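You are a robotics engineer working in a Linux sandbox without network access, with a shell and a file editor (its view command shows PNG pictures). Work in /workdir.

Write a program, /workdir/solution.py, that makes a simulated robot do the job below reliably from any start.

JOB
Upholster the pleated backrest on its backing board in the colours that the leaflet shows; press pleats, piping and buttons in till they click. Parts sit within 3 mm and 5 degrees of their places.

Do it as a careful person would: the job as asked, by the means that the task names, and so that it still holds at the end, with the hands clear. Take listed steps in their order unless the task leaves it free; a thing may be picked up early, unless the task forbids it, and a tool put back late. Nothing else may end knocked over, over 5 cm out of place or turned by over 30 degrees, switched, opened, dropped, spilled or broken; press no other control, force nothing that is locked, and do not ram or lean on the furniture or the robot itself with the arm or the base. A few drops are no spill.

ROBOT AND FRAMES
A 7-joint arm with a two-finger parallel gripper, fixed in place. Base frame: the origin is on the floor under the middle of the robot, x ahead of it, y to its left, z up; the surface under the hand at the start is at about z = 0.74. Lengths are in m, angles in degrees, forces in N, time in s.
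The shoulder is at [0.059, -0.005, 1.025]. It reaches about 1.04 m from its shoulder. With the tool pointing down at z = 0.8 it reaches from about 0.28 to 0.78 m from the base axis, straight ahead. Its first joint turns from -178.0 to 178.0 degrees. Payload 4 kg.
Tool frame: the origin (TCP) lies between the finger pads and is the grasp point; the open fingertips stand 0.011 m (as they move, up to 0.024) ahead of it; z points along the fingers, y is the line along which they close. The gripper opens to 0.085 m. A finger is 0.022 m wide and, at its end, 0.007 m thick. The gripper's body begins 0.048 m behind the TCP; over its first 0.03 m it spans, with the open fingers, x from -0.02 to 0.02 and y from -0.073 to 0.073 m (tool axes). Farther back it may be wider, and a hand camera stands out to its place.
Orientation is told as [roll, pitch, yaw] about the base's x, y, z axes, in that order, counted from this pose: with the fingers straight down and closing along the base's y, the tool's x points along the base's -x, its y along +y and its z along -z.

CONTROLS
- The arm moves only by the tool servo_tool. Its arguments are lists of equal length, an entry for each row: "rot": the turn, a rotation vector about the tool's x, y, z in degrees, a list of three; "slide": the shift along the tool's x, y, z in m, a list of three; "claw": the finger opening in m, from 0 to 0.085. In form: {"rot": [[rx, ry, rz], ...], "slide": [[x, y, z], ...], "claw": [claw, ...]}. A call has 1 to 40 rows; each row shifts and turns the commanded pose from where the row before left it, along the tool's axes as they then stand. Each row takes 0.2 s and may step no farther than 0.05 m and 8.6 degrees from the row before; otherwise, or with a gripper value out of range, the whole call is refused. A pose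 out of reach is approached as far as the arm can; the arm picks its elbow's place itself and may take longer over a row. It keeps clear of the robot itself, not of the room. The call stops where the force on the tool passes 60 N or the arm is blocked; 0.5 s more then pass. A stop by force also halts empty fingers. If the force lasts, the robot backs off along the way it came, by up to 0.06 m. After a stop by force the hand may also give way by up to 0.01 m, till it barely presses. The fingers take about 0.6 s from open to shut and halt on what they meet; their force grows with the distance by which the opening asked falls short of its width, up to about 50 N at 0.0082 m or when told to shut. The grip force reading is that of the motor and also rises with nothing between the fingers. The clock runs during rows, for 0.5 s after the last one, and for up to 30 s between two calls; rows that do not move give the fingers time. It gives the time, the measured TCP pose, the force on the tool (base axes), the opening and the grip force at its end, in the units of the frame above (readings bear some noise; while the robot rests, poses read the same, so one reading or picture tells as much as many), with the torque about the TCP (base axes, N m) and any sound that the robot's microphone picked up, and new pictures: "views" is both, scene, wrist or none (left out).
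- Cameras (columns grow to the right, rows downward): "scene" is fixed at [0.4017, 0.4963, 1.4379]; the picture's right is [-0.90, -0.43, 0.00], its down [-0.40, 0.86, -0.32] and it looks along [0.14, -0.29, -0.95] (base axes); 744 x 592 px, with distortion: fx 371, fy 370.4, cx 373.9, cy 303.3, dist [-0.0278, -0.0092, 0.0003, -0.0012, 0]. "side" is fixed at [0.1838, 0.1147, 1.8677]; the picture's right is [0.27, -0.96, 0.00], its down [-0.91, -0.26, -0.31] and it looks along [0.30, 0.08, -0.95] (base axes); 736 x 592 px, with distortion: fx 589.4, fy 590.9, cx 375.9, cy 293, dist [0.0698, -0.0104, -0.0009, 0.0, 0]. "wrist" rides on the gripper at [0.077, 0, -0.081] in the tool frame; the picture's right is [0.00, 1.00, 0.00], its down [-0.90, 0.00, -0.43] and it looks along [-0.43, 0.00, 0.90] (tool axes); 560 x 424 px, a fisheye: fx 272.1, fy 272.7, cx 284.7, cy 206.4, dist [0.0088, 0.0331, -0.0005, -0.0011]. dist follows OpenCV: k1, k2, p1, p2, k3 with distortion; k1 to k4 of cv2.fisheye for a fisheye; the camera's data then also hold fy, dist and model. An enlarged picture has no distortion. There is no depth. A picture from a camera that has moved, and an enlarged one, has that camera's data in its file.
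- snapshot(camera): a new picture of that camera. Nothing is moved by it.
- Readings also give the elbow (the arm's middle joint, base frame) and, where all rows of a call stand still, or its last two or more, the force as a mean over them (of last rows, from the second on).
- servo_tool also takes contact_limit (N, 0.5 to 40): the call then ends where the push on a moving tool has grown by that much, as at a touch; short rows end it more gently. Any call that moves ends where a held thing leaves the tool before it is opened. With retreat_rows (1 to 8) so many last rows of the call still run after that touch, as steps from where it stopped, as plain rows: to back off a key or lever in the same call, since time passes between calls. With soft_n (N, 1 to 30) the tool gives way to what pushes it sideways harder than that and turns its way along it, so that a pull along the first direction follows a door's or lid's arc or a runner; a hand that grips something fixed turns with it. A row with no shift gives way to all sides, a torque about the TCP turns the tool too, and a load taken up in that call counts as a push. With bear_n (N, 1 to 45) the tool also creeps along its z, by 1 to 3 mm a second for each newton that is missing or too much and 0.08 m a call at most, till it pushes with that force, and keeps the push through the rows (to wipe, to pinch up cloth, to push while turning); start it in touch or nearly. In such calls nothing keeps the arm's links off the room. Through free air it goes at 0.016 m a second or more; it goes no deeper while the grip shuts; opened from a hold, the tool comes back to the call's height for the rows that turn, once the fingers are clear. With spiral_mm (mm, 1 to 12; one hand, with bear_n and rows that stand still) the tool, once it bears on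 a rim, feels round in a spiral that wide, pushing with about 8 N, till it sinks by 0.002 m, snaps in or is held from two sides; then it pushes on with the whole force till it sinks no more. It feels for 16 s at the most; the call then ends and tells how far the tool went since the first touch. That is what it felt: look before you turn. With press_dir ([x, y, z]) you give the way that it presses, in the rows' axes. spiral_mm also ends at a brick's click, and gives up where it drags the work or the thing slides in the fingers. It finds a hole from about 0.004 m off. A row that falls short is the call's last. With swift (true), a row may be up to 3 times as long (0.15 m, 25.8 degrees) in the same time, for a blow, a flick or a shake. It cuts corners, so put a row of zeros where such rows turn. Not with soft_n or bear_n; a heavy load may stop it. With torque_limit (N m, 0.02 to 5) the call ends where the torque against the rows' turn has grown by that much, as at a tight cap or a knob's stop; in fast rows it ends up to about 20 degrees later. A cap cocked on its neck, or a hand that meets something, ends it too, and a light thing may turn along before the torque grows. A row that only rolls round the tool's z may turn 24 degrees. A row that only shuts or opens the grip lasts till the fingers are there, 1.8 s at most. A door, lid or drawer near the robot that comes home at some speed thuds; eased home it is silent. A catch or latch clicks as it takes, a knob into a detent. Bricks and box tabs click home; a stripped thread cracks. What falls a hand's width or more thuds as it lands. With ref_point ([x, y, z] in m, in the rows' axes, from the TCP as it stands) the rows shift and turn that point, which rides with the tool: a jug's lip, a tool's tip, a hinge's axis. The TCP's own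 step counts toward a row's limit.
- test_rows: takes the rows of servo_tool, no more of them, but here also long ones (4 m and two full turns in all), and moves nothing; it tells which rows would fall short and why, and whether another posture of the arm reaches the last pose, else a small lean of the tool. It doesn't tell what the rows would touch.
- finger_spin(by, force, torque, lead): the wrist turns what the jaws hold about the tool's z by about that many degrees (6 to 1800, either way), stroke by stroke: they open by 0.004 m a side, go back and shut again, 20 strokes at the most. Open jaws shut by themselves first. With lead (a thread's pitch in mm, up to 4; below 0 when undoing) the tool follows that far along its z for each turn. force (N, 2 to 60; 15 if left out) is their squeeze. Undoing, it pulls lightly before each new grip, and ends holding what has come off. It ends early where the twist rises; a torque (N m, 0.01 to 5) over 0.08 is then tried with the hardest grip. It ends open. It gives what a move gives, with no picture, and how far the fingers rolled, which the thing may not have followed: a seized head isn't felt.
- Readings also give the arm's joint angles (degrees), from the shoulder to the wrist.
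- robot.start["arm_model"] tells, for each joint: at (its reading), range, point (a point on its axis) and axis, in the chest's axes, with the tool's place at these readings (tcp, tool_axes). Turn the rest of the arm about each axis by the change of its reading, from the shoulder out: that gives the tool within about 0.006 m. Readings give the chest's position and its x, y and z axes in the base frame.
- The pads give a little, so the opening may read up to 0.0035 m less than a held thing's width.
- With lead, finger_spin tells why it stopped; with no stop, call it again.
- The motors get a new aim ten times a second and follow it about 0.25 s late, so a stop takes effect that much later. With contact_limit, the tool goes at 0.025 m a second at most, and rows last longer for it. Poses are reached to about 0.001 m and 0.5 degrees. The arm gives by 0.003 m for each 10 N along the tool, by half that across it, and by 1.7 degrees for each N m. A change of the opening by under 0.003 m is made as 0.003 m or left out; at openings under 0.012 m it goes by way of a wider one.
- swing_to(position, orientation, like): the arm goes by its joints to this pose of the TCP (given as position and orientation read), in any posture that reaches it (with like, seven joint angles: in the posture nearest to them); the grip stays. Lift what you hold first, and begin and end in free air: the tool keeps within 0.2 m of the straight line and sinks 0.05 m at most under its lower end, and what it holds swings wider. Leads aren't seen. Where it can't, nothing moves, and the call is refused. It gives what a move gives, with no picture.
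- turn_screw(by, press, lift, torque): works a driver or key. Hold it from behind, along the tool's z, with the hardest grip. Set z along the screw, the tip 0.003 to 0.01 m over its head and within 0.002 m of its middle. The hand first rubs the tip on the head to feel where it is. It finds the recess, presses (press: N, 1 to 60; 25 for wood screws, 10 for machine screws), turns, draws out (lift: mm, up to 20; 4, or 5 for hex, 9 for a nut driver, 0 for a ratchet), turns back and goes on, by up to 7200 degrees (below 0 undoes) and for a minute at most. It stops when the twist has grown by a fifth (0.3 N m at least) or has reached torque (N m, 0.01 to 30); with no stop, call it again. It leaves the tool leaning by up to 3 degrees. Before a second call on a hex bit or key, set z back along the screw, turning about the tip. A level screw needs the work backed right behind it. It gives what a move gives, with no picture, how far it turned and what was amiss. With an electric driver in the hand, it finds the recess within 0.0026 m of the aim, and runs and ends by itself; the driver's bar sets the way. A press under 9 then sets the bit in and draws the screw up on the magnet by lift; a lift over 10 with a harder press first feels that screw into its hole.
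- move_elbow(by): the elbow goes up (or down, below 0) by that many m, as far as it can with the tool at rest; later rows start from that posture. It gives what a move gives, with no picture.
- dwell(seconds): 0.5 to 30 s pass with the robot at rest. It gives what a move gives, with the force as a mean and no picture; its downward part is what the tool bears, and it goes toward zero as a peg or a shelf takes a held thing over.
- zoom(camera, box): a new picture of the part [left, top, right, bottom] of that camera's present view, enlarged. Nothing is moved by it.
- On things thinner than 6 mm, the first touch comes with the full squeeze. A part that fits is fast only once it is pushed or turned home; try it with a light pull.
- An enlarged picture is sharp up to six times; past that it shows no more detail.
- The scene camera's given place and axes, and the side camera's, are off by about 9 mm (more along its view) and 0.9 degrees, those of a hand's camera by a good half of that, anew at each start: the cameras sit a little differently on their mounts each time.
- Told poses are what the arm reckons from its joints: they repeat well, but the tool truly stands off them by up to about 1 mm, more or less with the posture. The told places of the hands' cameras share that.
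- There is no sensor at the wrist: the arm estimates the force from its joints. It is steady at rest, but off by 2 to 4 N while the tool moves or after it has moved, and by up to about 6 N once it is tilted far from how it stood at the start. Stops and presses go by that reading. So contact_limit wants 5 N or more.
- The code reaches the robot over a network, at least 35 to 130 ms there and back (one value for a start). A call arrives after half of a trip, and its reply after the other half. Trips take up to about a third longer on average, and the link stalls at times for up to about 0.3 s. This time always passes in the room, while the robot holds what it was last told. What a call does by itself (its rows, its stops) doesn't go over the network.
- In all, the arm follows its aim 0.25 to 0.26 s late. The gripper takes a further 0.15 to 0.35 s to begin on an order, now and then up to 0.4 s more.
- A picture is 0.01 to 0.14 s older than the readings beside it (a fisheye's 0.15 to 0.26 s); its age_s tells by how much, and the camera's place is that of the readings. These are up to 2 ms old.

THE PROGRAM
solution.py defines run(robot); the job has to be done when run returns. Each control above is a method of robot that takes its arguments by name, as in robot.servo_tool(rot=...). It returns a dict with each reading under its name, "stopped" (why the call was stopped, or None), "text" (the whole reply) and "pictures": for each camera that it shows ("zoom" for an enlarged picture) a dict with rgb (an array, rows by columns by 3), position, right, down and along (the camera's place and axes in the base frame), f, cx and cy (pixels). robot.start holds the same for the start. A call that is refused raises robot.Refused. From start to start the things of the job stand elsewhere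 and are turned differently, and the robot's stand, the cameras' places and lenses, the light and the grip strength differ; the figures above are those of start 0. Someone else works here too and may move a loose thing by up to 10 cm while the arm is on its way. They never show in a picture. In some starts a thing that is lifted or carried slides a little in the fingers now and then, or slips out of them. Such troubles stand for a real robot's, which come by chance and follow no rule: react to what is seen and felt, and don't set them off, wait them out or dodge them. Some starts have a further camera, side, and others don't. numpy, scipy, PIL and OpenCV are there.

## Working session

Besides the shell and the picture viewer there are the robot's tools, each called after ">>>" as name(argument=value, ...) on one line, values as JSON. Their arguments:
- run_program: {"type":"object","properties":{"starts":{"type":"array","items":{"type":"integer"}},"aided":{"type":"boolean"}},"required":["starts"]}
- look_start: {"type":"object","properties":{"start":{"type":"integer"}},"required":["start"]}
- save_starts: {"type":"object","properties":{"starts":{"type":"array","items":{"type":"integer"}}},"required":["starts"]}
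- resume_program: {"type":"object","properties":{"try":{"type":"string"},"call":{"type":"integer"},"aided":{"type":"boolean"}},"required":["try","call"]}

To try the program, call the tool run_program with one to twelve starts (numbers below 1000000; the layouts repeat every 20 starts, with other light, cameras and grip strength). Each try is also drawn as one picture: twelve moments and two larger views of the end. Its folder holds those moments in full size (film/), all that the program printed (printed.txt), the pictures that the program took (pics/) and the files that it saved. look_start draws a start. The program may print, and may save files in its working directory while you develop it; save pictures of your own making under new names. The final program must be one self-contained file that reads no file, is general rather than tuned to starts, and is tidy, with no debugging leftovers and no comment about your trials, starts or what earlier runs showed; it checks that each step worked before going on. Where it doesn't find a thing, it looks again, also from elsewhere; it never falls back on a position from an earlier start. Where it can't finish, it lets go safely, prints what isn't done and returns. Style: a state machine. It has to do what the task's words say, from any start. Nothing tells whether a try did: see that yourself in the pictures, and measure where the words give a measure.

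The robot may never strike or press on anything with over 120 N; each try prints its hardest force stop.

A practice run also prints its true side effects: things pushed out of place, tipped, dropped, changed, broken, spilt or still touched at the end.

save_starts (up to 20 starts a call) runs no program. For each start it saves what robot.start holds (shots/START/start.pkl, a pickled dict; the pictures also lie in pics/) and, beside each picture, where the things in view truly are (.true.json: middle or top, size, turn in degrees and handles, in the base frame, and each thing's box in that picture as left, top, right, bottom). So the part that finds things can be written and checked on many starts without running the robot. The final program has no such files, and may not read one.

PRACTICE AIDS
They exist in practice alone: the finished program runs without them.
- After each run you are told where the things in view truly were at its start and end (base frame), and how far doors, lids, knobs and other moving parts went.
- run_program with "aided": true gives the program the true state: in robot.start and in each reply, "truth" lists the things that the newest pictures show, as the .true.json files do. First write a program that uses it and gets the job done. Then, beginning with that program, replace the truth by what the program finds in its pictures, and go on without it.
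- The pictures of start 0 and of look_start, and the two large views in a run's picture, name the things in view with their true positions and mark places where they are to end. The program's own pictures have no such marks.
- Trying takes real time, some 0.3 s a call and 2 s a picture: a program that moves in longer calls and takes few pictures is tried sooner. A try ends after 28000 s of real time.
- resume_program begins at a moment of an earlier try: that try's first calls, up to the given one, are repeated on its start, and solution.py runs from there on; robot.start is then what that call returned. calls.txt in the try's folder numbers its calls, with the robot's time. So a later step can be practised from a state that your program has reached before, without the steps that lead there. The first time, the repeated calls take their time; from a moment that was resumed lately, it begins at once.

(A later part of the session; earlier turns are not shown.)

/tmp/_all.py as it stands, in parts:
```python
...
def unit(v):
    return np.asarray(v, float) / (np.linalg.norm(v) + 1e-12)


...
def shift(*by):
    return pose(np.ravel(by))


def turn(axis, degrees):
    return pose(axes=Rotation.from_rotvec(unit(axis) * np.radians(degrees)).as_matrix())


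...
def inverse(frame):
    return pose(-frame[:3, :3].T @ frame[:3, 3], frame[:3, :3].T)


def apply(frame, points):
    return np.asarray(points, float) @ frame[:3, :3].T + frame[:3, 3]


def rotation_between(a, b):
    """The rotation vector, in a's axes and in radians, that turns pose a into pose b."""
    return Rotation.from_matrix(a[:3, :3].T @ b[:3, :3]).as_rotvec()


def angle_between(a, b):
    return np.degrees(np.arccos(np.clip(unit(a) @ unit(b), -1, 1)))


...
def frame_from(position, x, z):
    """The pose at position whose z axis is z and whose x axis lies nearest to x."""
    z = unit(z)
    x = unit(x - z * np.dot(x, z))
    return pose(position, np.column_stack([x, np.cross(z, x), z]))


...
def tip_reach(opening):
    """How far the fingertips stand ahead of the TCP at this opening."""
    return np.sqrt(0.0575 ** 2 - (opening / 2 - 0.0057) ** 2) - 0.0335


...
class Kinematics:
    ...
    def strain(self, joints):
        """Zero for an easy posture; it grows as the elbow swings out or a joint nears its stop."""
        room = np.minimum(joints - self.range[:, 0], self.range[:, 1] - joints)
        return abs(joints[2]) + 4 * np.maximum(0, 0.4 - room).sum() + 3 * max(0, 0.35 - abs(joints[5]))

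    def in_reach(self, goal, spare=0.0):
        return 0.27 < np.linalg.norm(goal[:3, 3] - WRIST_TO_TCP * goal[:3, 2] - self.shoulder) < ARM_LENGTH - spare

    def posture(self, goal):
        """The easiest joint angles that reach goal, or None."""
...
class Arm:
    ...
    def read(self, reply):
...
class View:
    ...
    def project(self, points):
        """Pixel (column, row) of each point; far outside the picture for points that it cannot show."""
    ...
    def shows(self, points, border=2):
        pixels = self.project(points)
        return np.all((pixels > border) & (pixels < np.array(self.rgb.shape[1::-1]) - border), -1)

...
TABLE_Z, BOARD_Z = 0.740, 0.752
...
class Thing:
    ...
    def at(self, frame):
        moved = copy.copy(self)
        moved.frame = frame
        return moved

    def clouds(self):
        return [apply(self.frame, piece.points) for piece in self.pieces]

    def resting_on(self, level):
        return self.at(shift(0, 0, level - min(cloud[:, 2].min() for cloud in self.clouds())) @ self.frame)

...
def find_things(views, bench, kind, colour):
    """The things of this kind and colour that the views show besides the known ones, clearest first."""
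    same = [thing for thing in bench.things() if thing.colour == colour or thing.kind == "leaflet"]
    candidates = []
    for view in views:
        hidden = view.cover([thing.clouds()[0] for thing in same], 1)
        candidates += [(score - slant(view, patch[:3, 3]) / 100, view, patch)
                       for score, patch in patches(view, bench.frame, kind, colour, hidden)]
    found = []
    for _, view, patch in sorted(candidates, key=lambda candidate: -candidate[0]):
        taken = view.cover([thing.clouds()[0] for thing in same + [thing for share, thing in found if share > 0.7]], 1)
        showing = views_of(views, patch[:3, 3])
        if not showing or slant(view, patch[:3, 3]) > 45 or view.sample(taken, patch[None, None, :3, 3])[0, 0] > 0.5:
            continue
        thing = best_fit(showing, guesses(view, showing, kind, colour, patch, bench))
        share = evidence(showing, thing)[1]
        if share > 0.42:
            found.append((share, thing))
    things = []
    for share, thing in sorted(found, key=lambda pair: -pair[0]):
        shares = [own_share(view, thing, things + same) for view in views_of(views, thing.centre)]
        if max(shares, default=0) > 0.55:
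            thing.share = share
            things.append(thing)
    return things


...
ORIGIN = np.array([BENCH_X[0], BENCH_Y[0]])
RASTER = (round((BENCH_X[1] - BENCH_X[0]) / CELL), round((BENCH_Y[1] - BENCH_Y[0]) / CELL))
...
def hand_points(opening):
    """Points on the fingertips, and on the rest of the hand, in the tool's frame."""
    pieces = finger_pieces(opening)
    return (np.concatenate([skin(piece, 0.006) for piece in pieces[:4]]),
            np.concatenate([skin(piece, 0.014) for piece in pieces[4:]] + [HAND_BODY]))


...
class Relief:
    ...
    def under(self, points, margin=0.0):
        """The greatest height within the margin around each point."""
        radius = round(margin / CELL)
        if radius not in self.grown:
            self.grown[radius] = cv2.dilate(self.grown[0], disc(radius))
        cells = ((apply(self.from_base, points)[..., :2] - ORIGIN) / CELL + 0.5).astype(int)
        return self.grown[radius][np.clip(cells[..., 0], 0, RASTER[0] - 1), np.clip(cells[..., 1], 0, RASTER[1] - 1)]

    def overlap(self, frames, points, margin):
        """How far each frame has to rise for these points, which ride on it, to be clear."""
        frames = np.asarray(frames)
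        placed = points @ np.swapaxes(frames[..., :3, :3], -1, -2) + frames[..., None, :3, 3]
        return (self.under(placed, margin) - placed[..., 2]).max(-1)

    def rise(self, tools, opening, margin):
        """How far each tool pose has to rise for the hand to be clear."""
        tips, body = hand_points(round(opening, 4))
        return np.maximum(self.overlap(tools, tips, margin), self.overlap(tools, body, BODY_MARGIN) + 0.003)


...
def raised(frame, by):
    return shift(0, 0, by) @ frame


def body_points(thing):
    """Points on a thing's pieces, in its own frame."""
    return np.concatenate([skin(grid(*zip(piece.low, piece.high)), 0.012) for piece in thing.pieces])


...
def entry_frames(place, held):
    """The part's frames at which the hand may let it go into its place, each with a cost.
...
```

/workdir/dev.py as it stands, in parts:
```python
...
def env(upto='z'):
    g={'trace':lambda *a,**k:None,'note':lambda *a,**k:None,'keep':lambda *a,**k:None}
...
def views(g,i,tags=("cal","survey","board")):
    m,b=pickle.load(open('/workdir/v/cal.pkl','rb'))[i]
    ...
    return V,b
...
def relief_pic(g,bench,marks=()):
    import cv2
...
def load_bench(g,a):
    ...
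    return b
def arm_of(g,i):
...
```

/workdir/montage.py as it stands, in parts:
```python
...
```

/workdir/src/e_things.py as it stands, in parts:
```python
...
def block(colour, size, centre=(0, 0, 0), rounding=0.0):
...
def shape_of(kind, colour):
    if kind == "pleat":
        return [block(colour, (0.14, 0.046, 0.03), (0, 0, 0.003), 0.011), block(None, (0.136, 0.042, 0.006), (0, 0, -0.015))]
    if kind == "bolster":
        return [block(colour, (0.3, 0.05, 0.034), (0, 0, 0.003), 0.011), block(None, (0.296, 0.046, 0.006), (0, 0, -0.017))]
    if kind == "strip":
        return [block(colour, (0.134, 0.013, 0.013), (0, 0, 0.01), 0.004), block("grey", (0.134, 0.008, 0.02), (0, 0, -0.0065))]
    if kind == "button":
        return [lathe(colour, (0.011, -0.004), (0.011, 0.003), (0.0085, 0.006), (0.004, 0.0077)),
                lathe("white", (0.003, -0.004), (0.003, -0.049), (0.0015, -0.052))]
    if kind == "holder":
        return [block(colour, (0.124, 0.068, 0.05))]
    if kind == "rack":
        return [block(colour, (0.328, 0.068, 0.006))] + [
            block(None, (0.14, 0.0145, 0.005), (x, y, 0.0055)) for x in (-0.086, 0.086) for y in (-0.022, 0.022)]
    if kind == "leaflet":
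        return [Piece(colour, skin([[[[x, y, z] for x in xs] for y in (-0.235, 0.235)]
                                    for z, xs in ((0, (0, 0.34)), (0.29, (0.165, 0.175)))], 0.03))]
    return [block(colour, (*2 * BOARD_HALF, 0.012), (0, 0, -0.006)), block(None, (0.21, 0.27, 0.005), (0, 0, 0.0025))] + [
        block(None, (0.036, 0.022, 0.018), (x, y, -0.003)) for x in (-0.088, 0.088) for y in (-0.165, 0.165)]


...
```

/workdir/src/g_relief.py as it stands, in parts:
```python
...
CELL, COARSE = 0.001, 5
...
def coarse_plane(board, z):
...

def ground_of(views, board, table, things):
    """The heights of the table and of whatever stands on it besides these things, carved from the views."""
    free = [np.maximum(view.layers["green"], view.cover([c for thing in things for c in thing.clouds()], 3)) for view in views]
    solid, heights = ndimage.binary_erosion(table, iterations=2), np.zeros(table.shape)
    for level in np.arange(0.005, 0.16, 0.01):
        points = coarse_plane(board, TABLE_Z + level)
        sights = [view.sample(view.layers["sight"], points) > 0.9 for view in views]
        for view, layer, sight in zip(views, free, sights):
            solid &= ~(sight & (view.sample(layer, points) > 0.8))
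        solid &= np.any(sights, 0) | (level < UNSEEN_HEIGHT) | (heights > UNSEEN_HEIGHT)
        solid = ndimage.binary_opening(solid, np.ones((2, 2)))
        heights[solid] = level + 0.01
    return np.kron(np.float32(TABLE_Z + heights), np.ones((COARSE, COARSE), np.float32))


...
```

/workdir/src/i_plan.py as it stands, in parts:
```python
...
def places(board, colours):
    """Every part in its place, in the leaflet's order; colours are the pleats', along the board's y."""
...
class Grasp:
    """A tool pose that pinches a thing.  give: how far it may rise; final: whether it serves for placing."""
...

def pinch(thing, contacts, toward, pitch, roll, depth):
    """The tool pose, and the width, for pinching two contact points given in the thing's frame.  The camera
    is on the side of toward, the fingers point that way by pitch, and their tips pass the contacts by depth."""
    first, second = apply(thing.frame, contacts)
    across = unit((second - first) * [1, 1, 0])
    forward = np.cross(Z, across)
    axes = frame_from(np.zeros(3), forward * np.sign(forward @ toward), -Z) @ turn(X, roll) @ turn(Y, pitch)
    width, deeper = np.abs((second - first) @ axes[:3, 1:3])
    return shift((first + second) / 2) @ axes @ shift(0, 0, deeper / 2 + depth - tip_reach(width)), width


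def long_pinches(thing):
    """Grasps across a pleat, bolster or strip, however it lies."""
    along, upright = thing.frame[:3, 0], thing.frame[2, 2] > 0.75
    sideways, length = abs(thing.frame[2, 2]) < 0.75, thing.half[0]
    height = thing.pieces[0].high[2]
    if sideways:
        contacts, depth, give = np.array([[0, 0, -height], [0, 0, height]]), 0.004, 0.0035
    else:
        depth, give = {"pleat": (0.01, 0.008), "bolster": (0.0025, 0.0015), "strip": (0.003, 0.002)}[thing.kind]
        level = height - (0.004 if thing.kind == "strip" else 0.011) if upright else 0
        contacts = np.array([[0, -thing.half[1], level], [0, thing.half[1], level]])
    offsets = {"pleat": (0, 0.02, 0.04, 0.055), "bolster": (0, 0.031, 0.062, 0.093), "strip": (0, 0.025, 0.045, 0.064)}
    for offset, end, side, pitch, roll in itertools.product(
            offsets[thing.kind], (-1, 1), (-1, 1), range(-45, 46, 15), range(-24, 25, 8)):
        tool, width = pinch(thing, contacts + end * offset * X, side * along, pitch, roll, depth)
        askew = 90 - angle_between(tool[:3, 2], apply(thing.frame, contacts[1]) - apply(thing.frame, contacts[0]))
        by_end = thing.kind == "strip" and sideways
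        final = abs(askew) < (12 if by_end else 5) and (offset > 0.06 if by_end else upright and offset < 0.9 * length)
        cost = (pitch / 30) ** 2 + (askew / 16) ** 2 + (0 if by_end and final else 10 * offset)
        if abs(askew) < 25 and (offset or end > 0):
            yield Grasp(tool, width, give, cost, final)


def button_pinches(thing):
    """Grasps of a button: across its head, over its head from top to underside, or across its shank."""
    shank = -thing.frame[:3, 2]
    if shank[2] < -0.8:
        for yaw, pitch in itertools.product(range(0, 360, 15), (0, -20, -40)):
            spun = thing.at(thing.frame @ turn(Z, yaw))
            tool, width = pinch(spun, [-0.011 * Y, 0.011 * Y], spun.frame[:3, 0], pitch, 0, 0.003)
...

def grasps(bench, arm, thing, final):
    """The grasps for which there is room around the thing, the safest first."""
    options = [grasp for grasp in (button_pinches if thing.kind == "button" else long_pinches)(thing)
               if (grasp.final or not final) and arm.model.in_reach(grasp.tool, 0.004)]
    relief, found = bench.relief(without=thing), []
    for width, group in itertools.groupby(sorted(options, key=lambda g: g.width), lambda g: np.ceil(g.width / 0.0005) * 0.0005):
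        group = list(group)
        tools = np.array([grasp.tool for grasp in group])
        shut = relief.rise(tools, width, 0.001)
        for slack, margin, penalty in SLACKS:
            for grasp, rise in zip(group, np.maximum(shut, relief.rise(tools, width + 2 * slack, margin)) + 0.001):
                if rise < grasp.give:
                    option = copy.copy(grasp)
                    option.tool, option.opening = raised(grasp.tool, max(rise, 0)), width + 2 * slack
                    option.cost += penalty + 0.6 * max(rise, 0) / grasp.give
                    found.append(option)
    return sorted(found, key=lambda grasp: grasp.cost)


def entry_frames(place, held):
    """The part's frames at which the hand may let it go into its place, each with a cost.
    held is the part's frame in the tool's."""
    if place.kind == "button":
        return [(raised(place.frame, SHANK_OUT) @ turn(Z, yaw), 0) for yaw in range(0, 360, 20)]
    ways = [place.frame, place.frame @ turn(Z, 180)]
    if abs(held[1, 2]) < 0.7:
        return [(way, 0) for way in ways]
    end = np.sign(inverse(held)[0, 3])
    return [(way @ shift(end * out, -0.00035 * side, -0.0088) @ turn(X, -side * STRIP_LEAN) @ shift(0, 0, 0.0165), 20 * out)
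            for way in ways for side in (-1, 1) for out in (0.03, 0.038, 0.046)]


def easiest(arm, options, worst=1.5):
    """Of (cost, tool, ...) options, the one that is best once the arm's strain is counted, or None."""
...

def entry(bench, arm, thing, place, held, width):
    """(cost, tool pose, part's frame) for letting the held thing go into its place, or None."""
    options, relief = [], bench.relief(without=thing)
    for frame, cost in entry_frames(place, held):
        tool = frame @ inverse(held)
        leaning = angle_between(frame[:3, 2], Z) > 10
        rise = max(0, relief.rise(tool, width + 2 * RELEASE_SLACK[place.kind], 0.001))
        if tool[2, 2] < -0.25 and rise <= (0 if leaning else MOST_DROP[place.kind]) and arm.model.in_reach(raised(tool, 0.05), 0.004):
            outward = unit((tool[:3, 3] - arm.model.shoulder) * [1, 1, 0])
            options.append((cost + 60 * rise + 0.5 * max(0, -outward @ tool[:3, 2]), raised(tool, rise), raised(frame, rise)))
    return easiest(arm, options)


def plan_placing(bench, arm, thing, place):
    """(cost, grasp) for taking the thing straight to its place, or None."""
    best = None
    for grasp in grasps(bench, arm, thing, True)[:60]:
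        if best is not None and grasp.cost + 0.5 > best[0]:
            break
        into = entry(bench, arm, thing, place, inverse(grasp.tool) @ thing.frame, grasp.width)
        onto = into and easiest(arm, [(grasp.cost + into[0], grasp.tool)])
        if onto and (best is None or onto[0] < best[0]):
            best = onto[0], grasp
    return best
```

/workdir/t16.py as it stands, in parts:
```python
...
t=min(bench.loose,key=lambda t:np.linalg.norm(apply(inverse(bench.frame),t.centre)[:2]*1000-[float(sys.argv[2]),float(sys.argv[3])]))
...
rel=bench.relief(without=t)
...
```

```bash
cd /workdir && cat >> t16.py <<'E'
g=min(R,key=lambda g:rel.rise(g.tool,g.width+.004,.001)); tips,body=hand_points(round(g.width+.004,4)); M=[]
for P,m in ((tips,.001),(body,.009)):
    W=apply(g.tool,P); hit=rel.under(W,m)>W[:,2]; M+=[(W[~hit],(255,255,255)),(W[hit],(255,0,255))]
im=dev.relief_pic(globals(),bench,M); c=(np.array(RASTER)-((apply(inverse(bench.frame),t.centre)[:2]-ORIGIN)*1000)).astype(int)
cv2.imwrite('v/r.png',cv2.resize(im[max(0,c[0]-200):c[0]+250,max(0,c[1]-250):c[1]+250],None,fx=1.6,fy=1.6))
E
python3 t16.py 018_start13 213 274
```

```text
button [ 680. -321.  751.] [ 55. -11.   9.] 128 65 final 0
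0 0
rise [46. 47. 50. 57. 57. 64. 65. 68. 70. 72.]
```

View /workdir/v/r.png

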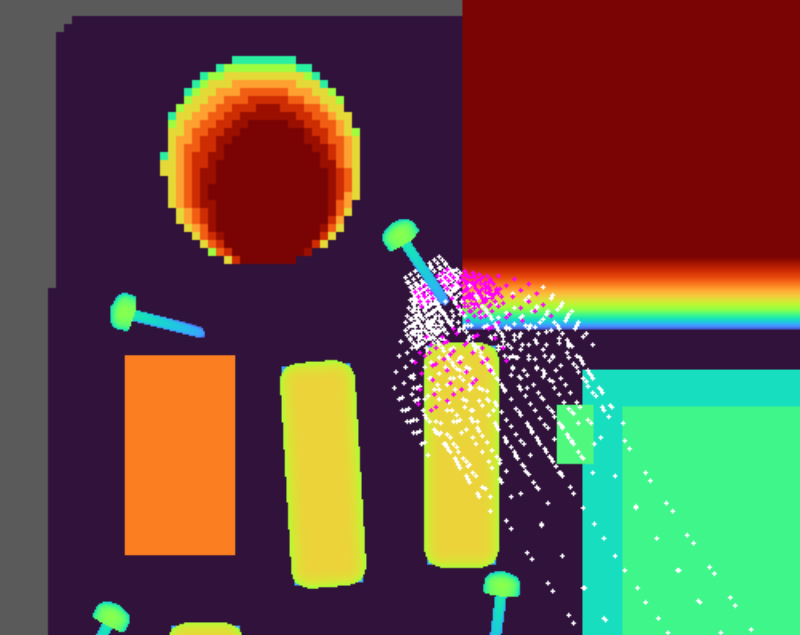

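```bash
cd /workdir && python3 - <<'E'
p='/workdir/src/g_relief.py'; s=open(p).read()
s=s.replace('''    return np.kron(np.float32(TABLE_Z + heights)''','''    labels, count = ndimage.label(heights)
    for blob in (labels == label + 1 for label in range(count)):
        heights[blob] = np.minimum(heights[blob], least_height(views, coarse_plane(board, TABLE_Z)[blob], heights[blob]))
    return np.kron(np.float32(TABLE_Z + heights)''')
s=s.replace('''def ground_of(''','''def least_height(views, feet, heights):
    """The height to which columns may be cut down and still fill their outline in the views."""
    def area(view, cap):
        pixels = view.project(np.r_[feet, feet + np.minimum(heights, cap)[:, None] * Z])
        return cv2.contourArea(cv2.convexHull(np.float32(pixels)))

    showing = [view for view in views if view.shows(feet).all()]
    caps = [cap for cap in np.unique(heights) if all(area(view, cap) >= 0.98 * area(view, 1) for view in showing)]
    return caps[0] + 0.01 if len(showing) > 1 else heights.max()


def ground_of(''')
open(p,'w').write(s)

p='/workdir/src/i_plan.py'; s=open(p).read()
a=s.index("def pinch("); b=s.index("def grasps(")
s=s[:a]+'''def pinch(thing, contacts, toward, pitch, roll, depth):
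    """The tool pose, and the width, for pinching two contact points given in the thing's frame.  The camera
    is on the side of toward, the fingers point that way by pitch, and their tips pass the contacts by depth."""
    first, second = apply(thing.frame, contacts)
    forward = np.array([first[1] - second[1], second[0] - first[0], 0])
    axes = frame_from(np.zeros(3), forward * np.sign(forward @ toward), -Z) @ turn(X, roll) @ turn(Y, pitch)
    width, deeper = np.abs((second - first) @ axes[:3, 1:3])
    return shift((first + second) / 2) @ axes @ shift(0, 0, deeper / 2 + depth - tip_reach(width)), width


def long_pinches(thing):
    """Grasps across a pleat, bolster or strip, however it lies."""
    upright, sideways = thing.frame[2, 2] > 0.75, abs(thing.frame[2, 2]) < 0.75
    height, by_end = thing.pieces[0].high[2], sideways and thing.kind == "strip"
    if sideways:
        contacts, depth, give = np.array([-height * Z, height * Z]), 0.004, 0.0035
    else:
        depth, give = {"pleat": (0.01, 0.008), "bolster": (0.0025, 0.0015), "strip": (0.003, 0.002)}[thing.kind]
        level = height - (0.004 if thing.kind == "strip" else 0.011) if upright else 0
        contacts = np.array([-thing.half[1] * Y, thing.half[1] * Y]) + level * Z
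    offsets = {"pleat": (0.02, 0.04, 0.055), "bolster": (0.031, 0.062, 0.093), "strip": (0.025, 0.045, 0.056, 0.063)}[thing.kind]
    for side, pitch, roll in itertools.product((-1, 1), range(-45, 46, 15), range(-24, 25, 8)):
        tool, width = pinch(thing, contacts, side * thing.frame[:3, 0], pitch, roll, depth)
        tool = tool @ shift(0.008 * np.clip(pitch / 30, -1, 1), 0, 0)
        askew = abs(90 - angle_between(tool[:3, 2], thing.frame[:3, :3] @ (contacts[1] - contacts[0])))
        for offset in (0, *offsets, *np.negative(offsets)) * int(askew < 25):
            final = askew < 12 and abs(offset) > 0.05 if by_end else askew < 5 and upright and abs(offset) < 0.7 * thing.half[0]
            cost = (pitch / 30) ** 2 + (askew / 16) ** 2 + 10 * abs(offset) * (not by_end or not final)
            yield Grasp(shift(offset * thing.frame[:3, 0]) @ tool, width, give, cost, final)


def button_pinches(thing):
    """Grasps of a button: across its head, across its shank, or over its head from top to underside."""
    shank = -thing.frame[:3, 2]
    if shank[2] < -0.8:
        for yaw, pitch in itertools.product(range(0, 360, 15), (0, 20, 40, -20)):
            spun = thing.at(thing.frame @ turn(Z, yaw))
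            tool, width = pinch(spun, [-0.011 * Y, 0.011 * Y], spun.frame[:3, 0], pitch, 0, 0.003)
            yield Grasp(tool, width, 0.002 + 0.0001 * abs(pitch), (pitch / 30) ** 2, True)
        return
    level = thing.at(frame_from(thing.centre, Z, -shank))
    for side, pitch, roll in itertools.product((1, -1), (41, 52, 30, 15, 0, -15, -30, -45), (0, -12, 12, -24, 24)):
        about, cost = shift(thing.centre) @ turn(shank, roll) @ shift(-thing.centre), (roll / 15) ** 2
        final = side > 0 and pitch > 20
        tool, width = pinch(level, [-0.011 * Y, 0.011 * Y], side * shank, side * pitch, 0, 0.0075)
        yield Grasp(about @ tool @ shift(0.004 * final, 0, 0), 0.022, 0.005, cost + ((pitch - 41 * final) / 30) ** 2, final)
        for down in (0.02, 0.036):
            tool, width = pinch(level, [[0, -0.003, -down], [0, 0.003, -down]], side * shank, pitch, 0, 0.004)
            yield Grasp(about @ tool, 0.006, 0.003, cost + 0.5 + 20 * down + (pitch / 30) ** 2, False)
        tool, width = pinch(level, [[0.0055, 0, -0.004], [0.0055, 0, 0.0073]], side * level.frame[:3, 1], 0, roll / 2, 0.001)
        about = shift(thing.centre) @ turn(shank, pitch) @ shift(-thing.centre)
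        yield Grasp(about @ tool, 0.012, 0.0015, cost + 2 + (pitch / 30) ** 2, False)


'''+s[b:]
s=s.rstrip()+'''


def best_grasp(bench, arm, thing):
    """(cost, tool pose, grasp) of the safest grasp of any sort, or None."""
    return easiest(arm, [(grasp.cost, grasp.tool, grasp) for grasp in grasps(bench, arm, thing, False)[:80]])


def rest_frames(thing):
    """Turns that the thing may be put down with: as it lies on a table, or tipped so that it falls upright."""
    axes = thing.frame[:3, :3]
    if thing.kind == "button":
        return [turn(Y, -81) @ turn(Z, spin) for spin in range(0, 360, 30)]
    roll = np.degrees(np.arctan2(axes[2, 1], axes[2, 2]))
    if abs(roll) < 42:
        return [np.eye(4)]
    if thing.kind == "strip":
        return [turn(X, 84 * np.sign(roll))]
    return [turn(X, np.sign(roll) * (28 if abs(roll) < 135 else 120))]


def free_spots(bench, arm, thing):
    """Points of the table with the most room around them, the nearest to the thing and to the board first."""
    points = coarse_plane(bench.frame, TABLE_Z)
    free = bench.table & (bench.relief(without=thing).under(points) < TABLE_Z + 0.002)
    room = ndimage.distance_transform_edt(free) * COARSE * CELL
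    away = np.linalg.norm((points - arm.model.shoulder)[..., :2], axis=-1)
    cost = (np.linalg.norm(points - thing.centre, axis=-1) + np.linalg.norm(points - bench.frame[:3, 3], axis=-1)
            + 3 * np.abs(away - 0.5) - 12 * np.minimum(room, 0.07))
    cost[room < 0.03] = np.inf
    spots = []
    while np.isfinite(cost).any() and len(spots) < 10:
        spots.append(points[np.unravel_index(cost.argmin(), cost.shape)])
        cost[np.linalg.norm(points - spots[-1], axis=-1) < 0.04] = np.inf
    return spots


def lies_free(bench, thing, moved, margin):
    """Whether the thing, moved so, is on the table and clear of everything else."""
    points = apply(moved.frame, body_points(thing))
    cells = ((apply(inverse(bench.frame), points)[:, :2] - ORIGIN) / (CELL * COARSE)).astype(int)
    on_table = bench.table[tuple(np.clip(cells, 0, np.array(bench.table.shape) - 1).T)]
    floor = min(cloud[:, 2].min() for cloud in moved.clouds())
    return on_table.mean() > 0.97 and bench.relief(without=thing).under(points, margin).max() < floor + 0.004


def plan_parking(bench, arm, thing, place, held, width):
    """(tool pose, thing) for putting the held thing down on a free spot from which it can be taken well."""
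    relief, fallback, tries = bench.relief(without=thing), None, 0
    for spot in free_spots(bench, arm, thing):
        options = []
        for rest, yaw in itertools.product(rest_frames(thing), range(0, 360, 30)):
            parked = thing.at(turn(Z, yaw) @ rest)
            parked = parked.at(shift(spot - np.concatenate(parked.clouds()).mean(0)) @ parked.frame).resting_on(TABLE_Z)
            tool = parked.frame @ inverse(held)
            rise = max(0, relief.rise(tool, width + 0.012, 0.003) + 0.001)
            if tool[2, 2] < -0.4 and rise < 0.008 and lies_free(bench, thing, parked, 0.016):
                spin = np.degrees(np.linalg.norm(rotation_between(parked.frame, thing.frame)))
                options.append((spin / 200 + 150 * rise + 3 * (1 + tool[2, 2]), raised(tool, rise), parked))
        while options and tries < 12:
            found = easiest(arm, options, 1.0)
            if found is None:
                break
            fallback, tries = fallback or found[1:], tries + 1
            plan = plan_placing(bench, arm, found[2], place, thing)
            if thing.kind != "button" and found[2].frame[2, 2] < 0.95 and thing.kind != "strip" or plan and plan[0] < 1.6 + 0.2 * tries:
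                return found[1:]
            options = [option for option in options if angle_between(option[2].frame[:3, 1], found[2].frame[:3, 1]) > 50]
    return fallback


def strokes(bench, arm, thing, direction, contact, distance):
    """(cost, first pose, last pose) for pushing the thing at the contact point with shut fingers, or None."""
    options, around, others = [], bench.relief(), bench.relief(without=thing)
    outward = unit((contact - arm.model.shoulder) * [1, 1, 0])
    for yaw, lean in itertools.product(range(0, 360, 90), (0, 15, 30, 42)):
        axes = turn(np.cross(outward, Z), lean) @ turn(Z, yaw) @ frame_from(np.zeros(3), direction, -Z)
        tool = shift(contact) @ axes @ shift(0, 0, -tip_reach(0))
        tool = raised(tool, contact[2] - 0.003 - apply(tool, hand_points(0)[0])[:, 2].min())
        touch = max(-(apply(tool, hand_points(0)[0]) - contact) @ direction * -1
                    - 10 * np.maximum(0, apply(tool, hand_points(0)[0])[:, 2] - contact[2] - 0.007))
        path = np.array([shift(direction * (way - touch)) @ tool for way in np.linspace(-0.005, distance, 12)])
        rise = max(0, around.rise(path[0], 0, 0.002) + 0.001, others.rise(path, 0, 0.002).max() + 0.001)
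        if rise < 0.005 and arm.model.in_reach(path[0], 0.004) and arm.model.in_reach(path[-1], 0.004):
            options.append(((lean / 30) ** 2 + 150 * rise, raised(path[0], rise), raised(path[-1], rise)))
    return easiest(arm, options)


def plan_pushing(bench, arm, thing, place):
    """(first pose, last pose, thing after it) of a push that frees the thing for a grasp, or None."""
    long_axis = 2 if thing.kind == "button" else 0
    along = unit(thing.frame[:3, long_axis] * [1, 1, 0])
    cloud, options = np.concatenate(thing.clouds()), []
    for direction, distance in itertools.product((along, -along, np.cross(Z, along), np.cross(along, Z)), (0.03, 0.06, 0.1, 0.14)):
        moved = [thing.at(shift(direction * way) @ thing.frame) for way in np.linspace(0.015, distance, 6)]
        if all(lies_free(bench, thing, step, 0) for step in moved):
            contact = thing.centre - direction * ((thing.centre - cloud) @ direction).max()
            contact[2] = cloud[:, 2].min() + 0.004
            stroke = strokes(bench, arm, thing, direction, contact, distance)
            plan = stroke and (plan_placing(bench, arm, moved[-1], place, thing) or best_grasp(bench, arm, moved[-1], thing))
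            if plan:
                options.append((stroke[0] + plan[0] + 2 * (not plan[-1].final) + 5 * distance, *stroke[1:], moved[-1]))
    return min(options, key=lambda option: option[0])[1:] if options else None


'''
s=s.replace('''def grasps(bench, arm, thing, final):
    """The grasps for which there is room around the thing, the safest first."""''','''def grasps(relief, arm, thing, final):
    """The grasps for which there is room around the thing, the safest first."""''').replace("    relief, found = bench.relief(without=thing), []\n","    found = []\n")
s=s.replace("def entry(bench, arm, thing, place, held, width):","def entry(relief, arm, place, held, width):").replace("    options, relief = [], bench.relief(without=thing)\n    for frame, cost in entry","    options = []\n    for frame, cost in entry")
s=s.replace("def plan_placing(bench, arm, thing, place):","def plan_placing(relief, arm, thing, place):").replace("grasps(bench, arm, thing,","grasps(relief, arm, thing,").replace("entry(bench, arm, thing, place, inverse","entry(relief, arm, place, inverse")
s=s.replace("def best_grasp(bench, arm, thing):","def best_grasp(relief, arm, thing):")
s=s.replace("plan_placing(bench, arm, found[2], place, thing)","plan_placing(relief, arm, found[2], place)").replace("(plan_placing(bench, arm, moved[-1], place, thing) or best_grasp(bench, arm, moved[-1], thing))","(plan_placing(relief, arm, moved[-1], place) or best_grasp(relief, arm, moved[-1]))").replace("cloud, options = np.concatenate(thing.clouds()), []","cloud, options, relief = np.concatenate(thing.clouds()), [], bench.relief(without=thing)")
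open(p,'w').write(s)
E
cat > t15.py <<'E'
import dev,pickle,sys,time
globals().update(dev.env('i'))
np.set_printoptions(precision=0,suppress=True,linewidth=170)
for a in sys.argv[1:]:
    i=int(a.split('start')[-1])%20; bench=dev.load_bench(globals(),a); arm=dev.arm_of(globals(),i); t0=time.time(); out=''
    uv=lambda t:str(apply(inverse(bench.frame),t.centre)[:2]*1000).replace('.','')
    for place in places(bench.frame,['white','teal','blue','teal','white']):
        C=[t for t in bench.loose if (t.kind,t.colour)==(place.kind,place.colour)]
        if not C: out+=' none'; continue
        P=[(p[0],p[1],t) for t in C for p in [plan_placing(bench.relief(t),arm,t,place)] if p]
        if P: c,g,t=min(P,key=lambda p:p[0]); out+=f' {place.kind[:2]}{c:.1f}' if c>1.5 else '.'
        else:
            P=[(p[0],p[2],t) for t in C for p in [best_grasp(bench.relief(t),arm,t)] if p]
            if P:
                c,g,t=min(P,key=lambda p:p[0]); k=plan_parking(bench,arm,t,place,inverse(g.tool)@t.frame,g.width)
                out+=f' <{place.kind[:2]}{uv(t)} w{g.width*1000:.0f} c{c:.1f} to {k and uv(k[1])}>'
            else:
                t=C[0]; k=plan_pushing(bench,arm,t,place); out+=f' {{{place.kind[:2]}{uv(t)} PUSH {k and uv(k[2])}}}'
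        bench.loose.remove(t); bench.placed.append(place)
    print(a,f'{time.time()-t0:.0f}s',out)
E
export OMP_NUM_THREADS=1; python3 t10.py 018_start13 $(seq 0 9) > /tmp/a.txt & python3 t10.py 018_start14 $(seq 10 19) >/tmp/b.txt; wait; grep -o "^[0-9a-z_]* \|strip[^t]*tilt[^ ]*" /tmp/a.txt /tmp/b.txt -h | tr '\n' ' '; python3 t15.py 018_start13 $(seq 0 9) > /tmp/a.txt & python3 t15.py 018_start14 $(seq 10 19) >/tmp/b.txt; wait; echo; cat /tmp/a.txt /tmp/b.txt
```

```text
018_start13  0  1  2  3  strip[-0.6 -0.4 -3.3]tilt92-8 4  5  6  7  8  strip[ 3.7  0.5 -3.3]tilt96-12 strip[-0.8 -1.2 -2.3]tilt92-8 9  018_start14  10  11  12  strip[ 1.4 -0.4 -3. ]tilt82-7 13  14  15  strip[-1.8 -1.6 -2.3]tilt72+12 16  17  18  19  
018_start13 4s ........ {st[  98 -522] PUSH None}..... <bu[-26 455] w22 c0.1 to [  5 279]> {bu[213 274] PUSH None} {bu[164 447] PUSH None}
0 4s ..... st1.7 <st[-113 -516] w33 c2.7 to [-187  -71]> {st[ 129 -515] PUSH None} {st[  -5 -361] PUSH None}... bu1.9 bu3.0 <bu[130 360] w12 c3.8 to [-16 224]> {bu[176 434] PUSH None} {bu[ 66 470] PUSH None}
1 4s ..... st1.6 st2.6 <st[  57 -501] w33 c2.8 to [100 268]> {st[-146 -505] PUSH None}... bu1.8 <bu[-144  209] w22 c0.8 to [ 55 231]> <bu[215 456] w6 c1.2 to [ 73 250]> <bu[ 39 363] w12 c6.2 to [ 46 290]> none
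2 4s ...... st1.5 <st[-163 -534] w33 c0.3 to [-10 218]> {st[  26 -497] PUSH None}.... bu1.9 none none none
3 5s ....... <st[ -62 -480] w33 c0.3 to [-59 253]> {st[  85 -497] PUSH None}... <bu[ 44 192] w22 c1.0 to [-15 224]> <bu[ -6 415] w12 c2.6 to [-51 229]> {bu[152 464] PUSH None} {bu[212 463] PUSH None} {bu[125 365] PUSH None}
4 8s ...... <st[-100 -527] w33 c0.3 to [-162 -516]> <st[ 117 -517] w33 c0.9 to [ -1 263]> {st[  31 -460] PUSH [  91 -461]}... <bu[-62 188] w6 c0.9 to [ 24 216]> <bu[ -6 454] w6 c1.2 to [  0 282]> <bu[107 191] w6 c1.9 to [  4 227]> <bu[ 73 468] w6 c1.9 to [ 28 220]> {bu[166 422] PUSH None}
5 9s ...... <st[-107 -489] w33 c0.4 to [-154 -516]> <st[ 110 -513] w33 c0.6 to [ -3 286]> {st[ 184 -378] PUSH None}..... bu1.6 <bu[-208  375] w22 c0.0 to [ 10 231]> {bu[154 374] PUSH None}
6 7s ........ <st[ -74 -522] w33 c0.4 to [ -8 218]>... <bu[186 458] w22 c1.4 to [  5 227]> <bu[-12 423] w12 c2.4 to [ -6 226]> <bu[ 64 462] w12 c3.3 to [  0 237]> <bu[ 95 471] w12 c5.1 to [-19 234]> {bu[215 264] PUSH None}
7 8s ....... <st[-149 -514] w33 c0.3 to [-162 -516]> <st[ 111 -502] w33 c0.6 to [  2 271]>..... <bu[ 35 490] w22 c0.8 to [ 24 243]> <bu[ 27 360] w12 c2.7 to [  6 239]> {bu[152 456] PUSH None}
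8 7s ...... <st[  25 -494] w33 c1.5 to [ 65 266]> {st[-134 -492] PUSH None} {st[ 167 -326] PUSH None}... bu2.9 <bu[ 51 183] w22 c1.6 to [ 69 253]> <bu[ 91 465] w12 c2.3 to [ 44 287]> <bu[ -4 425] w12 c3.2 to [ 57 300]> <bu[199 259] w12 c6.8 to [ 69 253]>
9 8s .. <pl[ 62 339] w46 c1.9 to [ 57 312]>.... <st[-105 -492] w33 c0.3 to [-154 -500]> <st[ 100 -534] w33 c0.3 to [-154 -516]>.. bu2.0 <bu[ 10 177] w12 c2.0 to [-15 227]> {bu[ 44 479] PUSH None} {bu[163 388] PUSH None} {bu[ 69 461] PUSH None} none
018_start14 7s ...... <st[-142 -492] w33 c0.4 to [-10 236]> <st[  24 -511] w33 c1.1 to [-10 236]> {st[ 171 -417] PUSH None}... bu2.0 <bu[208 473] w22 c1.5 to [  1 218]> <bu[114 191] w12 c2.0 to [-17 236]> <bu[ 56 178] w12 c2.4 to [  1 236]> <bu[ 70 464] w12 c5.9 to [ -0 239]>
10 6s .. <pl[ 88 338] w44 c2.2 to [ 72 277]>.. st1.5 <st[-187 -485] w33 c0.5 to [  7 218]> <st[ -53 -505] w33 c1.6 to [ -2 259]> {st[ 101 -482] PUSH None}...... <bu[116 489] w22 c1.3 to [ 14 238]> <bu[-144  188] w12 c3.1 to [  1 238]>
11 8s ..... st3.0 <st[-204 -356] w33 c0.6 to [  4 236]> <st[-150 -503] w33 c0.9 to [  4 236]> <st[  44 -501] w33 c2.0 to [  6 269]>.. bu1.7 <bu[-17 458] w22 c0.7 to [ 10 290]> <bu[178 455] w22 c1.6 to [ -1 214]> <bu[ 31 470] w6 c2.0 to [  6 278]> {bu[157 357] PUSH None} none
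12 6s ...... <st[ -79 -515] w33 c0.3 to [-154 -500]> {st[ 122 -508] PUSH [ 147 -491]} {st[ 160 -353] PUSH None}.... <bu[  9 174] w12 c2.4 to [-68 255]> <bu[ 95 197] w12 c2.5 to [-79 249]> <bu[111 366] w12 c5.5 to [-57 235]> {bu[222 453] PUSH None}
13 4s ........ {st[  97 -522] PUSH None}.... <bu[-26 455] w22 c0.1 to [  5 279]> {bu[212 275] PUSH None} {bu[164 447] PUSH None} none
14 8s ...... <st[-143 -492] w33 c0.4 to [-10 236]> <st[  24 -511] w33 c1.1 to [-24 261]> {st[ 172 -417] PUSH None}... bu2.0 <bu[208 473] w22 c1.5 to [  1 218]> <bu[114 192] w12 c2.0 to [-17 236]> <bu[ 56 178] w12 c2.4 to [  1 236]> <bu[ 70 464] w12 c5.9 to [ -0 239]>
15 8s .... none. <st[-194 -458] w33 c0.3 to [-138  313]> <st[ -67 -490] w33 c0.3 to [-154 -505]> <st[ 122 -510] w33 c1.5 to [-134  330]>.... <bu[-101  478] w22 c0.0 to [-150  338]> <bu[-27 176] w12 c2.0 to [-65 242]> <bu[ 46 365] w12 c2.7 to [-65 242]> {bu[179 460] PUSH None}
16 6s ....... <st[ -84 -529] w33 c0.6 to [-20 241]> {st[ -64 -462] PUSH [-124 -462]}.... <bu[ 43 475] w6 c2.1 to [ -0 234]> <bu[135 482] w12 c2.6 to [ -4 228]> <bu[  6 369] w12 c4.7 to [ -4 228]> none
17 7s ....... <st[ -76 -512] w33 c0.4 to [ 47 246]> <st[ 121 -498] w33 c0.8 to [ 51 245]>..... <bu[149 450] w6 c1.6 to [ 36 240]> <bu[-34 176] w12 c2.5 to [ 58 244]> {bu[164 424] PUSH None}
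18 8s ....... <st[ -62 -522] w33 c0.3 to [-50 246]> <st[ 112 -494] w33 c0.9 to [-46 246]>.. <bu[-176  161] w22 c0.4 to [-57 228]> <bu[-18 419] w12 c2.0 to [-50 260]> <bu[ 53 190] w6 c2.1 to [-35 240]> <bu[ 41 464] w12 c4.9 to [-66 244]> {bu[166 431] PUSH None} none
19 5s ...... <st[ -95 -508] w33 c0.3 to [ 24 251]> {st[  65 -502] PUSH None} {st[ 167 -330] PUSH None}.. bu3.6 <bu[166 481] w12 c2.3 to [ 19 240]> <bu[ 72 352] w12 c2.4 to [ 35 224]> <bu[177 267] w22 c4.3 to [ 19 240]> {bu[ 76 463] PUSH None} none
```

```bash
cd /workdir && cat > t17.py <<'E'
import dev,pickle,sys,time
globals().update(dev.env('i'))
np.set_printoptions(precision=0,suppress=True,linewidth=170)
a=sys.argv[1]; i=int(a.split('start')[-1])%20; bench=dev.load_bench(globals(),a); arm=dev.arm_of(globals(),i)
t=min(bench.loose,key=lambda t:np.linalg.norm(apply(inverse(bench.frame),t.centre)[:2]*1000-[float(sys.argv[2]),float(sys.argv[3])]))
PL=places(bench.frame,['white','teal','blue','teal','white']); bench.placed=PL[:5]; bench.loose=[x for x in bench.loose if x.kind!='pleat']; rel=bench.relief(t)
G=grasps(rel,arm,t,True); print(len(G)); Bi=inverse(bench.frame)[:3,:3]
for g in G[:4]:
    held=inverse(g.tool)@t.frame; q=arm.model.posture(g.tool); print('grasp',round(g.cost,2),inverse(held)[:3,3]*1000,None if q is None else (np.degrees(q),round(arm.model.strain(q),2)))
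    for f,c in entry_frames(PL[6],held):
        tool=f@inverse(held)
        if tool[2,2]<0:
            tips,body=hand_points(round(g.width+.008,4)); q=arm.model.posture(tool)
            print('   ',c,Bi@tool[:3,2]*57,Bi@tool[:3,0]*57,np.array([rel.overlap(tool,tips,.001),rel.overlap(tool,body,.009)])*1000,None if q is None else (np.degrees(q),round(arm.model.strain(q),2)))
E
python3 t17.py 7 -149 -514
```

```text
200
grasp 0.32 [-63.  18.   2.] (array([-59.,  63.,   0.,  53.,  -0.,  64.,  33.]), np.float64(0.01))
    0.6 [  0. -44. -36.] [-57.  -0.  -0.] [ 8. 18.] (array([ 45.,  53.,  11., 110.,  37.,  57., 113.]), np.float64(0.2))
    0.76 [  0. -44. -36.] [-57.  -0.  -0.] [ 8. -1.] (array([ 45.,  53.,  11., 112.,  37.,  56., 112.]), np.float64(0.2))
    0.9199999999999999 [  0. -44. -36.] [-57.  -0.  -0.] [ 8. -1.] (array([ 46.,  52.,  11., 113.,  37.,  56., 111.]), np.float64(0.2))
    0.6 [ -0.  44. -36.] [57.  0. -0.] [ 8. 18.] (array([-31.,  64., -13.,  77., -37.,  68.,  45.]), np.float64(0.24))
    0.76 [ -0.  44. -36.] [57.  0. -0.] [ 8. 20.] (array([-31.,  64., -13.,  75., -37.,  69.,  44.]), np.float64(0.23))
    0.9199999999999999 [ -0.  44. -36.] [57.  0. -0.] [ 8. 34.] (array([-30.,  65., -13.,  73., -37.,  70.,  43.]), np.float64(0.23))
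grasp 0.32 [-63.  18.   2.] (array([ -58.,   63.,    2.,   53.,   -2.,   64., -146.]), np.float64(0.04))
    0.6 [  0. -44. -36.] [57.  0.  0.] [ 8. 18.] (array([ 46.,  53.,  14., 110.,  36.,  56., -65.]), np.float64(0.24))
    0.76 [  0. -44. -36.] [57.  0.  0.] [ 8. -1.] (array([ 47.,  53.,  14., 112.,  36.,  55., -66.]), np.float64(0.24))
    0.9199999999999999 [  0. -44. -36.] [57.  0.  0.] [ 8. -1.] (array([ 48.,  53.,  14., 113.,  35.,  55., -67.]), np.float64(0.24))
    0.6 [ -0.  44. -36.] [-57.  -0.   0.] [ 8. 18.] (array([ -29.,   63.,   -9.,   77.,  -40.,   70., -132.]), np.float64(0.16))
    0.76 [ -0.  44. -36.] [-57.  -0.   0.] [ 8. -1.] (array([ -29.,   64.,   -9.,   75.,  -40.,   71., -133.]), np.float64(0.16))
    0.9199999999999999 [ -0.  44. -36.] [-57.  -0.   0.] [ 8. -1.] (array([ -28.,   64.,   -9.,   73.,  -40.,   72., -134.]), np.float64(0.16))
grasp 0.32 [-56.  18.   2.] (array([-59.,  63.,   0.,  55.,  -0.,  62.,  33.]), np.float64(0.01))
    0.6 [  0. -44. -36.] [-57.  -0.  -0.] [ 8. 28.] (array([ 44.,  53.,  11., 109.,  37.,  58., 114.]), np.float64(0.2))
    0.76 [  0. -44. -36.] [-57.  -0.  -0.] [ 8. 16.] (array([ 45.,  53.,  11., 110.,  37.,  57., 113.]), np.float64(0.2))
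    0.9199999999999999 [  0. -44. -36.] [-57.  -0.  -0.] [ 8. -1.] (array([ 45.,  53.,  11., 112.,  37.,  56., 112.]), np.float64(0.2))
    0.6 [ -0.  44. -36.] [57.  0. -0.] [ 8. 28.] (array([-32.,  63., -14.,  78., -37.,  68.,  46.]), np.float64(0.24))
    0.76 [ -0.  44. -36.] [57.  0. -0.] [ 8. 16.] (array([-31.,  64., -13.,  76., -37.,  69.,  45.]), np.float64(0.24))
    0.9199999999999999 [ -0.  44. -36.] [57.  0. -0.] [ 8. 22.] (array([-31.,  64., -13.,  74., -37.,  69.,  44.]), np.float64(0.23))
grasp 0.32 [-56.  18.   2.] (array([ -58.,   62.,    2.,   55.,   -2.,   62., -146.]), np.float64(0.04))
    0.6 [  0. -44. -36.] [57.  0.  0.] [ 8. 28.] (array([ 46.,  53.,  14., 109.,  36.,  56., -65.]), np.float64(0.24))
    0.76 [  0. -44. -36.] [57.  0.  0.] [ 8. 16.] (array([ 46.,  53.,  14., 111.,  36.,  56., -65.]), np.float64(0.24))
    0.9199999999999999 [  0. -44. -36.] [57.  0.  0.] [ 8. -1.] (array([ 47.,  53.,  14., 112.,  35.,  55., -66.]), np.float64(0.24))
    0.6 [ -0.  44. -36.] [-57.  -0.   0.] [ 8. 28.] (array([ -29.,   63.,   -9.,   78.,  -40.,   69., -132.]), np.float64(0.16))
    0.76 [ -0.  44. -36.] [-57.  -0.   0.] [ 8. 16.] (array([ -29.,   63.,   -9.,   76.,  -40.,   70., -133.]), np.float64(0.16))
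    0.9199999999999999 [ -0.  44. -36.] [-57.  -0.   0.] [ 8. -1.] (array([ -28.,   64.,   -9.,   75.,  -40.,   71., -134.]), np.float64(0.16))
```

```bash
cd /workdir && python3 - <<'E'
p='/workdir/src/i_plan.py'; s=open(p).read()
s=s.replace("-0.00035 * side, -0.0088)","-0.00035 * side, 0.0077)")
a=s.index("def strokes("); b=s.index("def plan_pushing(")
s=s[:a]+'''def stroke(bench, arm, thing, direction, distance):
    """(cost, first pose, last pose) for pushing the thing so far with shut fingers, or None."""
    cloud, tips, options = np.concatenate(thing.clouds()), hand_points(0)[0], []
    outward = unit((thing.centre - arm.model.shoulder) * [1, 1, 0])
    for yaw, lean in itertools.product(range(0, 360, 90), (0, 15, 30, 42)):
        tool = turn(np.cross(outward, Z), lean) @ turn(Z, yaw) @ frame_from(np.zeros(3), direction, -Z)
        tool = shift(thing.centre - tip_reach(0) * tool[:3, 2]) @ tool
        tool = raised(tool, cloud[:, 2].min() + 0.002 - apply(tool, tips)[:, 2].min())
        touching = [point for point in apply(tool, tips) if point[2] < cloud[:, 2].max()]
        behind = (touching @ direction).max() - (cloud @ direction).min()
        path = np.array([shift(direction * (way - behind)) @ tool for way in np.linspace(-0.004, distance, 12)])
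        rise = max(0, bench.relief(without=thing).rise(path, 0, 0.002).max() + 0.001)
        if rise < 0.006 and arm.model.in_reach(path[0], 0.004) and arm.model.in_reach(path[-1], 0.004):
            options.append(((lean / 30) ** 2 + 150 * rise, raised(path[0], rise), raised(path[-1], rise)))
    return easiest(arm, options)


'''+s[b:]
s=s.replace('''            contact = thing.centre - direction * ((thing.centre - cloud) @ direction).max()
            contact[2] = cloud[:, 2].min() + 0.004
            stroke = strokes(bench, arm, thing, direction, contact, distance)
            plan = stroke and''','''            push = stroke(bench, arm, thing, direction, distance)
            plan = push and''').replace("options.append((stroke[0] + plan[0] + 2 * (not plan[-1].final) + 5 * distance, *stroke[1:], moved[-1]))","options.append((push[0] + plan[0] + 2 * (not plan[-1].final) + 5 * distance, *push[1:], moved[-1]))").replace("cloud, options, relief = np.concatenate(thing.clouds()), [], bench","options, relief = [], bench")
s=s.replace("touching = [point for point in apply(tool, tips) if point[2] < cloud[:, 2].max()]","touching = np.array([point for point in apply(tool, tips) if point[2] < cloud[:, 2].max()])")
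open(p,'w').write(s)
p='/workdir/src/e_things.py'; s=open(p).read()
s=s.replace('''block(None, (0.21, 0.27, 0.005), (0, 0, 0.0025))] + [
''','''block(None, (0.14, 0.26, 0.005), (0, 0, 0.0025))] + [
        block(None, (0.008, 0.008, 0.006), (x, y, 0.003)) for x in (-0.098, 0.098) for y in (-0.13, 0.13)] + [
''')
open(p,'w').write(s)
E
export OMP_NUM_THREADS=1; python3 t15.py 018_start13 $(seq 0 9) > /tmp/a.txt & python3 t15.py 018_start14 $(seq 10 12) $(seq 15 19) >/tmp/b.txt; wait; echo; cat /tmp/a.txt /tmp/b.txt | sed 's/ to \[[^]]*\]//g'
```

```text
018_start13 4s ........ {st[  98 -522] PUSH None}..... <bu[-26 455] w22 c0.1> {bu[213 274] PUSH None} {bu[164 447] PUSH None}
0 4s ..... st1.7 <st[-113 -516] w33 c2.7> {st[ 129 -515] PUSH None} {st[  -5 -361] PUSH None}... bu1.9 bu3.0 <bu[130 360] w12 c3.8> {bu[176 434] PUSH None} {bu[ 66 470] PUSH None}
1 4s ..... st1.6 st2.6 st3.8 {st[-146 -505] PUSH None}... bu1.8 <bu[-144  209] w22 c0.8> <bu[215 456] w6 c1.2> <bu[ 39 363] w12 c6.2> none
2 3s ........ {st[  26 -497] PUSH None}.... bu1.9 none none none
3 4s ........ {st[  85 -497] PUSH None}... <bu[ 44 192] w22 c1.0> <bu[ -6 415] w12 c2.6> {bu[152 464] PUSH None} {bu[212 463] PUSH None} {bu[125 365] PUSH None}
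4 7s ....... st1.8 {st[  31 -460] PUSH [  91 -461]}... <bu[-62 188] w6 c0.9> <bu[ -6 454] w6 c1.2> <bu[107 191] w6 c1.9> <bu[ 73 468] w6 c1.9> {bu[166 422] PUSH None}
5 5s ....... st1.6 {st[ 184 -378] PUSH None}..... bu1.6 <bu[-208  375] w22 c0.0> {bu[154 374] PUSH None}
6 6s ............ <bu[186 458] w22 c1.4> <bu[-12 423] w12 c2.4> <bu[ 64 462] w12 c3.3> <bu[ 95 471] w12 c5.1> {bu[215 264] PUSH None}
7 6s ........ st1.6..... <bu[ 35 490] w22 c0.8> <bu[ 27 360] w12 c2.7> {bu[152 456] PUSH None}
8 5s ...... st2.6 {st[-134 -492] PUSH None} {st[ 167 -326] PUSH None}... bu2.9 <bu[ 51 183] w22 c1.6> <bu[ 91 465] w12 c2.3> <bu[ -4 425] w12 c3.2> <bu[199 259] w12 c6.8>
9 5s .. <pl[ 62 339] w46 c1.9>........ bu2.0 <bu[ 10 177] w12 c2.0> {bu[ 44 479] PUSH None} {bu[163 388] PUSH None} {bu[ 69 461] PUSH None} none
018_start14 5s ....... st1.9 {st[ 171 -417] PUSH None}... bu2.0 <bu[208 473] w22 c1.5> <bu[114 191] w12 c2.0> <bu[ 56 178] w12 c2.4> <bu[ 70 464] w12 c5.9>
10 5s .. <pl[ 88 338] w44 c2.2>.. st1.5 st1.6 <st[ -53 -505] w33 c1.6> {st[ 101 -482] PUSH None}...... <bu[116 489] w22 c1.3> <bu[-144  188] w12 c3.1>
11 5s ..... st1.6 st2.6 st3.5 <st[  44 -501] w33 c2.0>.. bu1.7 <bu[-17 458] w22 c0.7> <bu[178 455] w22 c1.6> <bu[ 31 470] w6 c2.0> {bu[157 357] PUSH None} none
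12 5s ....... {st[ 122 -508] PUSH [ 147 -491]} {st[ 160 -353] PUSH None}.... <bu[  9 174] w12 c2.4> <bu[ 95 197] w12 c2.5> <bu[111 366] w12 c5.5> {bu[222 453] PUSH None}
15 5s .... none. st1.5 st2.1 <st[ 122 -510] w33 c1.5>.... <bu[-101  478] w22 c0.0> <bu[-27 176] w12 c2.0> <bu[ 46 365] w12 c2.7> {bu[179 460] PUSH None}
16 5s ....... st1.8 {st[ -64 -462] PUSH [-124 -462]}.... <bu[ 43 475] w6 c2.1> <bu[135 482] w12 c2.6> <bu[  6 369] w12 c4.7> none
17 6s ........ <st[ 121 -498] w33 c0.8>..... <bu[149 450] w6 c1.6> <bu[-34 176] w12 c2.5> {bu[164 424] PUSH None}
18 5s ........ st2.2.. <bu[-176  161] w22 c0.4> <bu[-18 419] w12 c2.0> <bu[ 53 190] w6 c2.1> <bu[ 41 464] w12 c4.9> {bu[166 431] PUSH None} none
19 4s ....... {st[  65 -502] PUSH None} {st[ 167 -330] PUSH None}.. bu3.6 <bu[166 481] w12 c2.3> <bu[ 72 352] w12 c2.4> <bu[177 267] w22 c4.3> {bu[ 76 463] PUSH None} none
```

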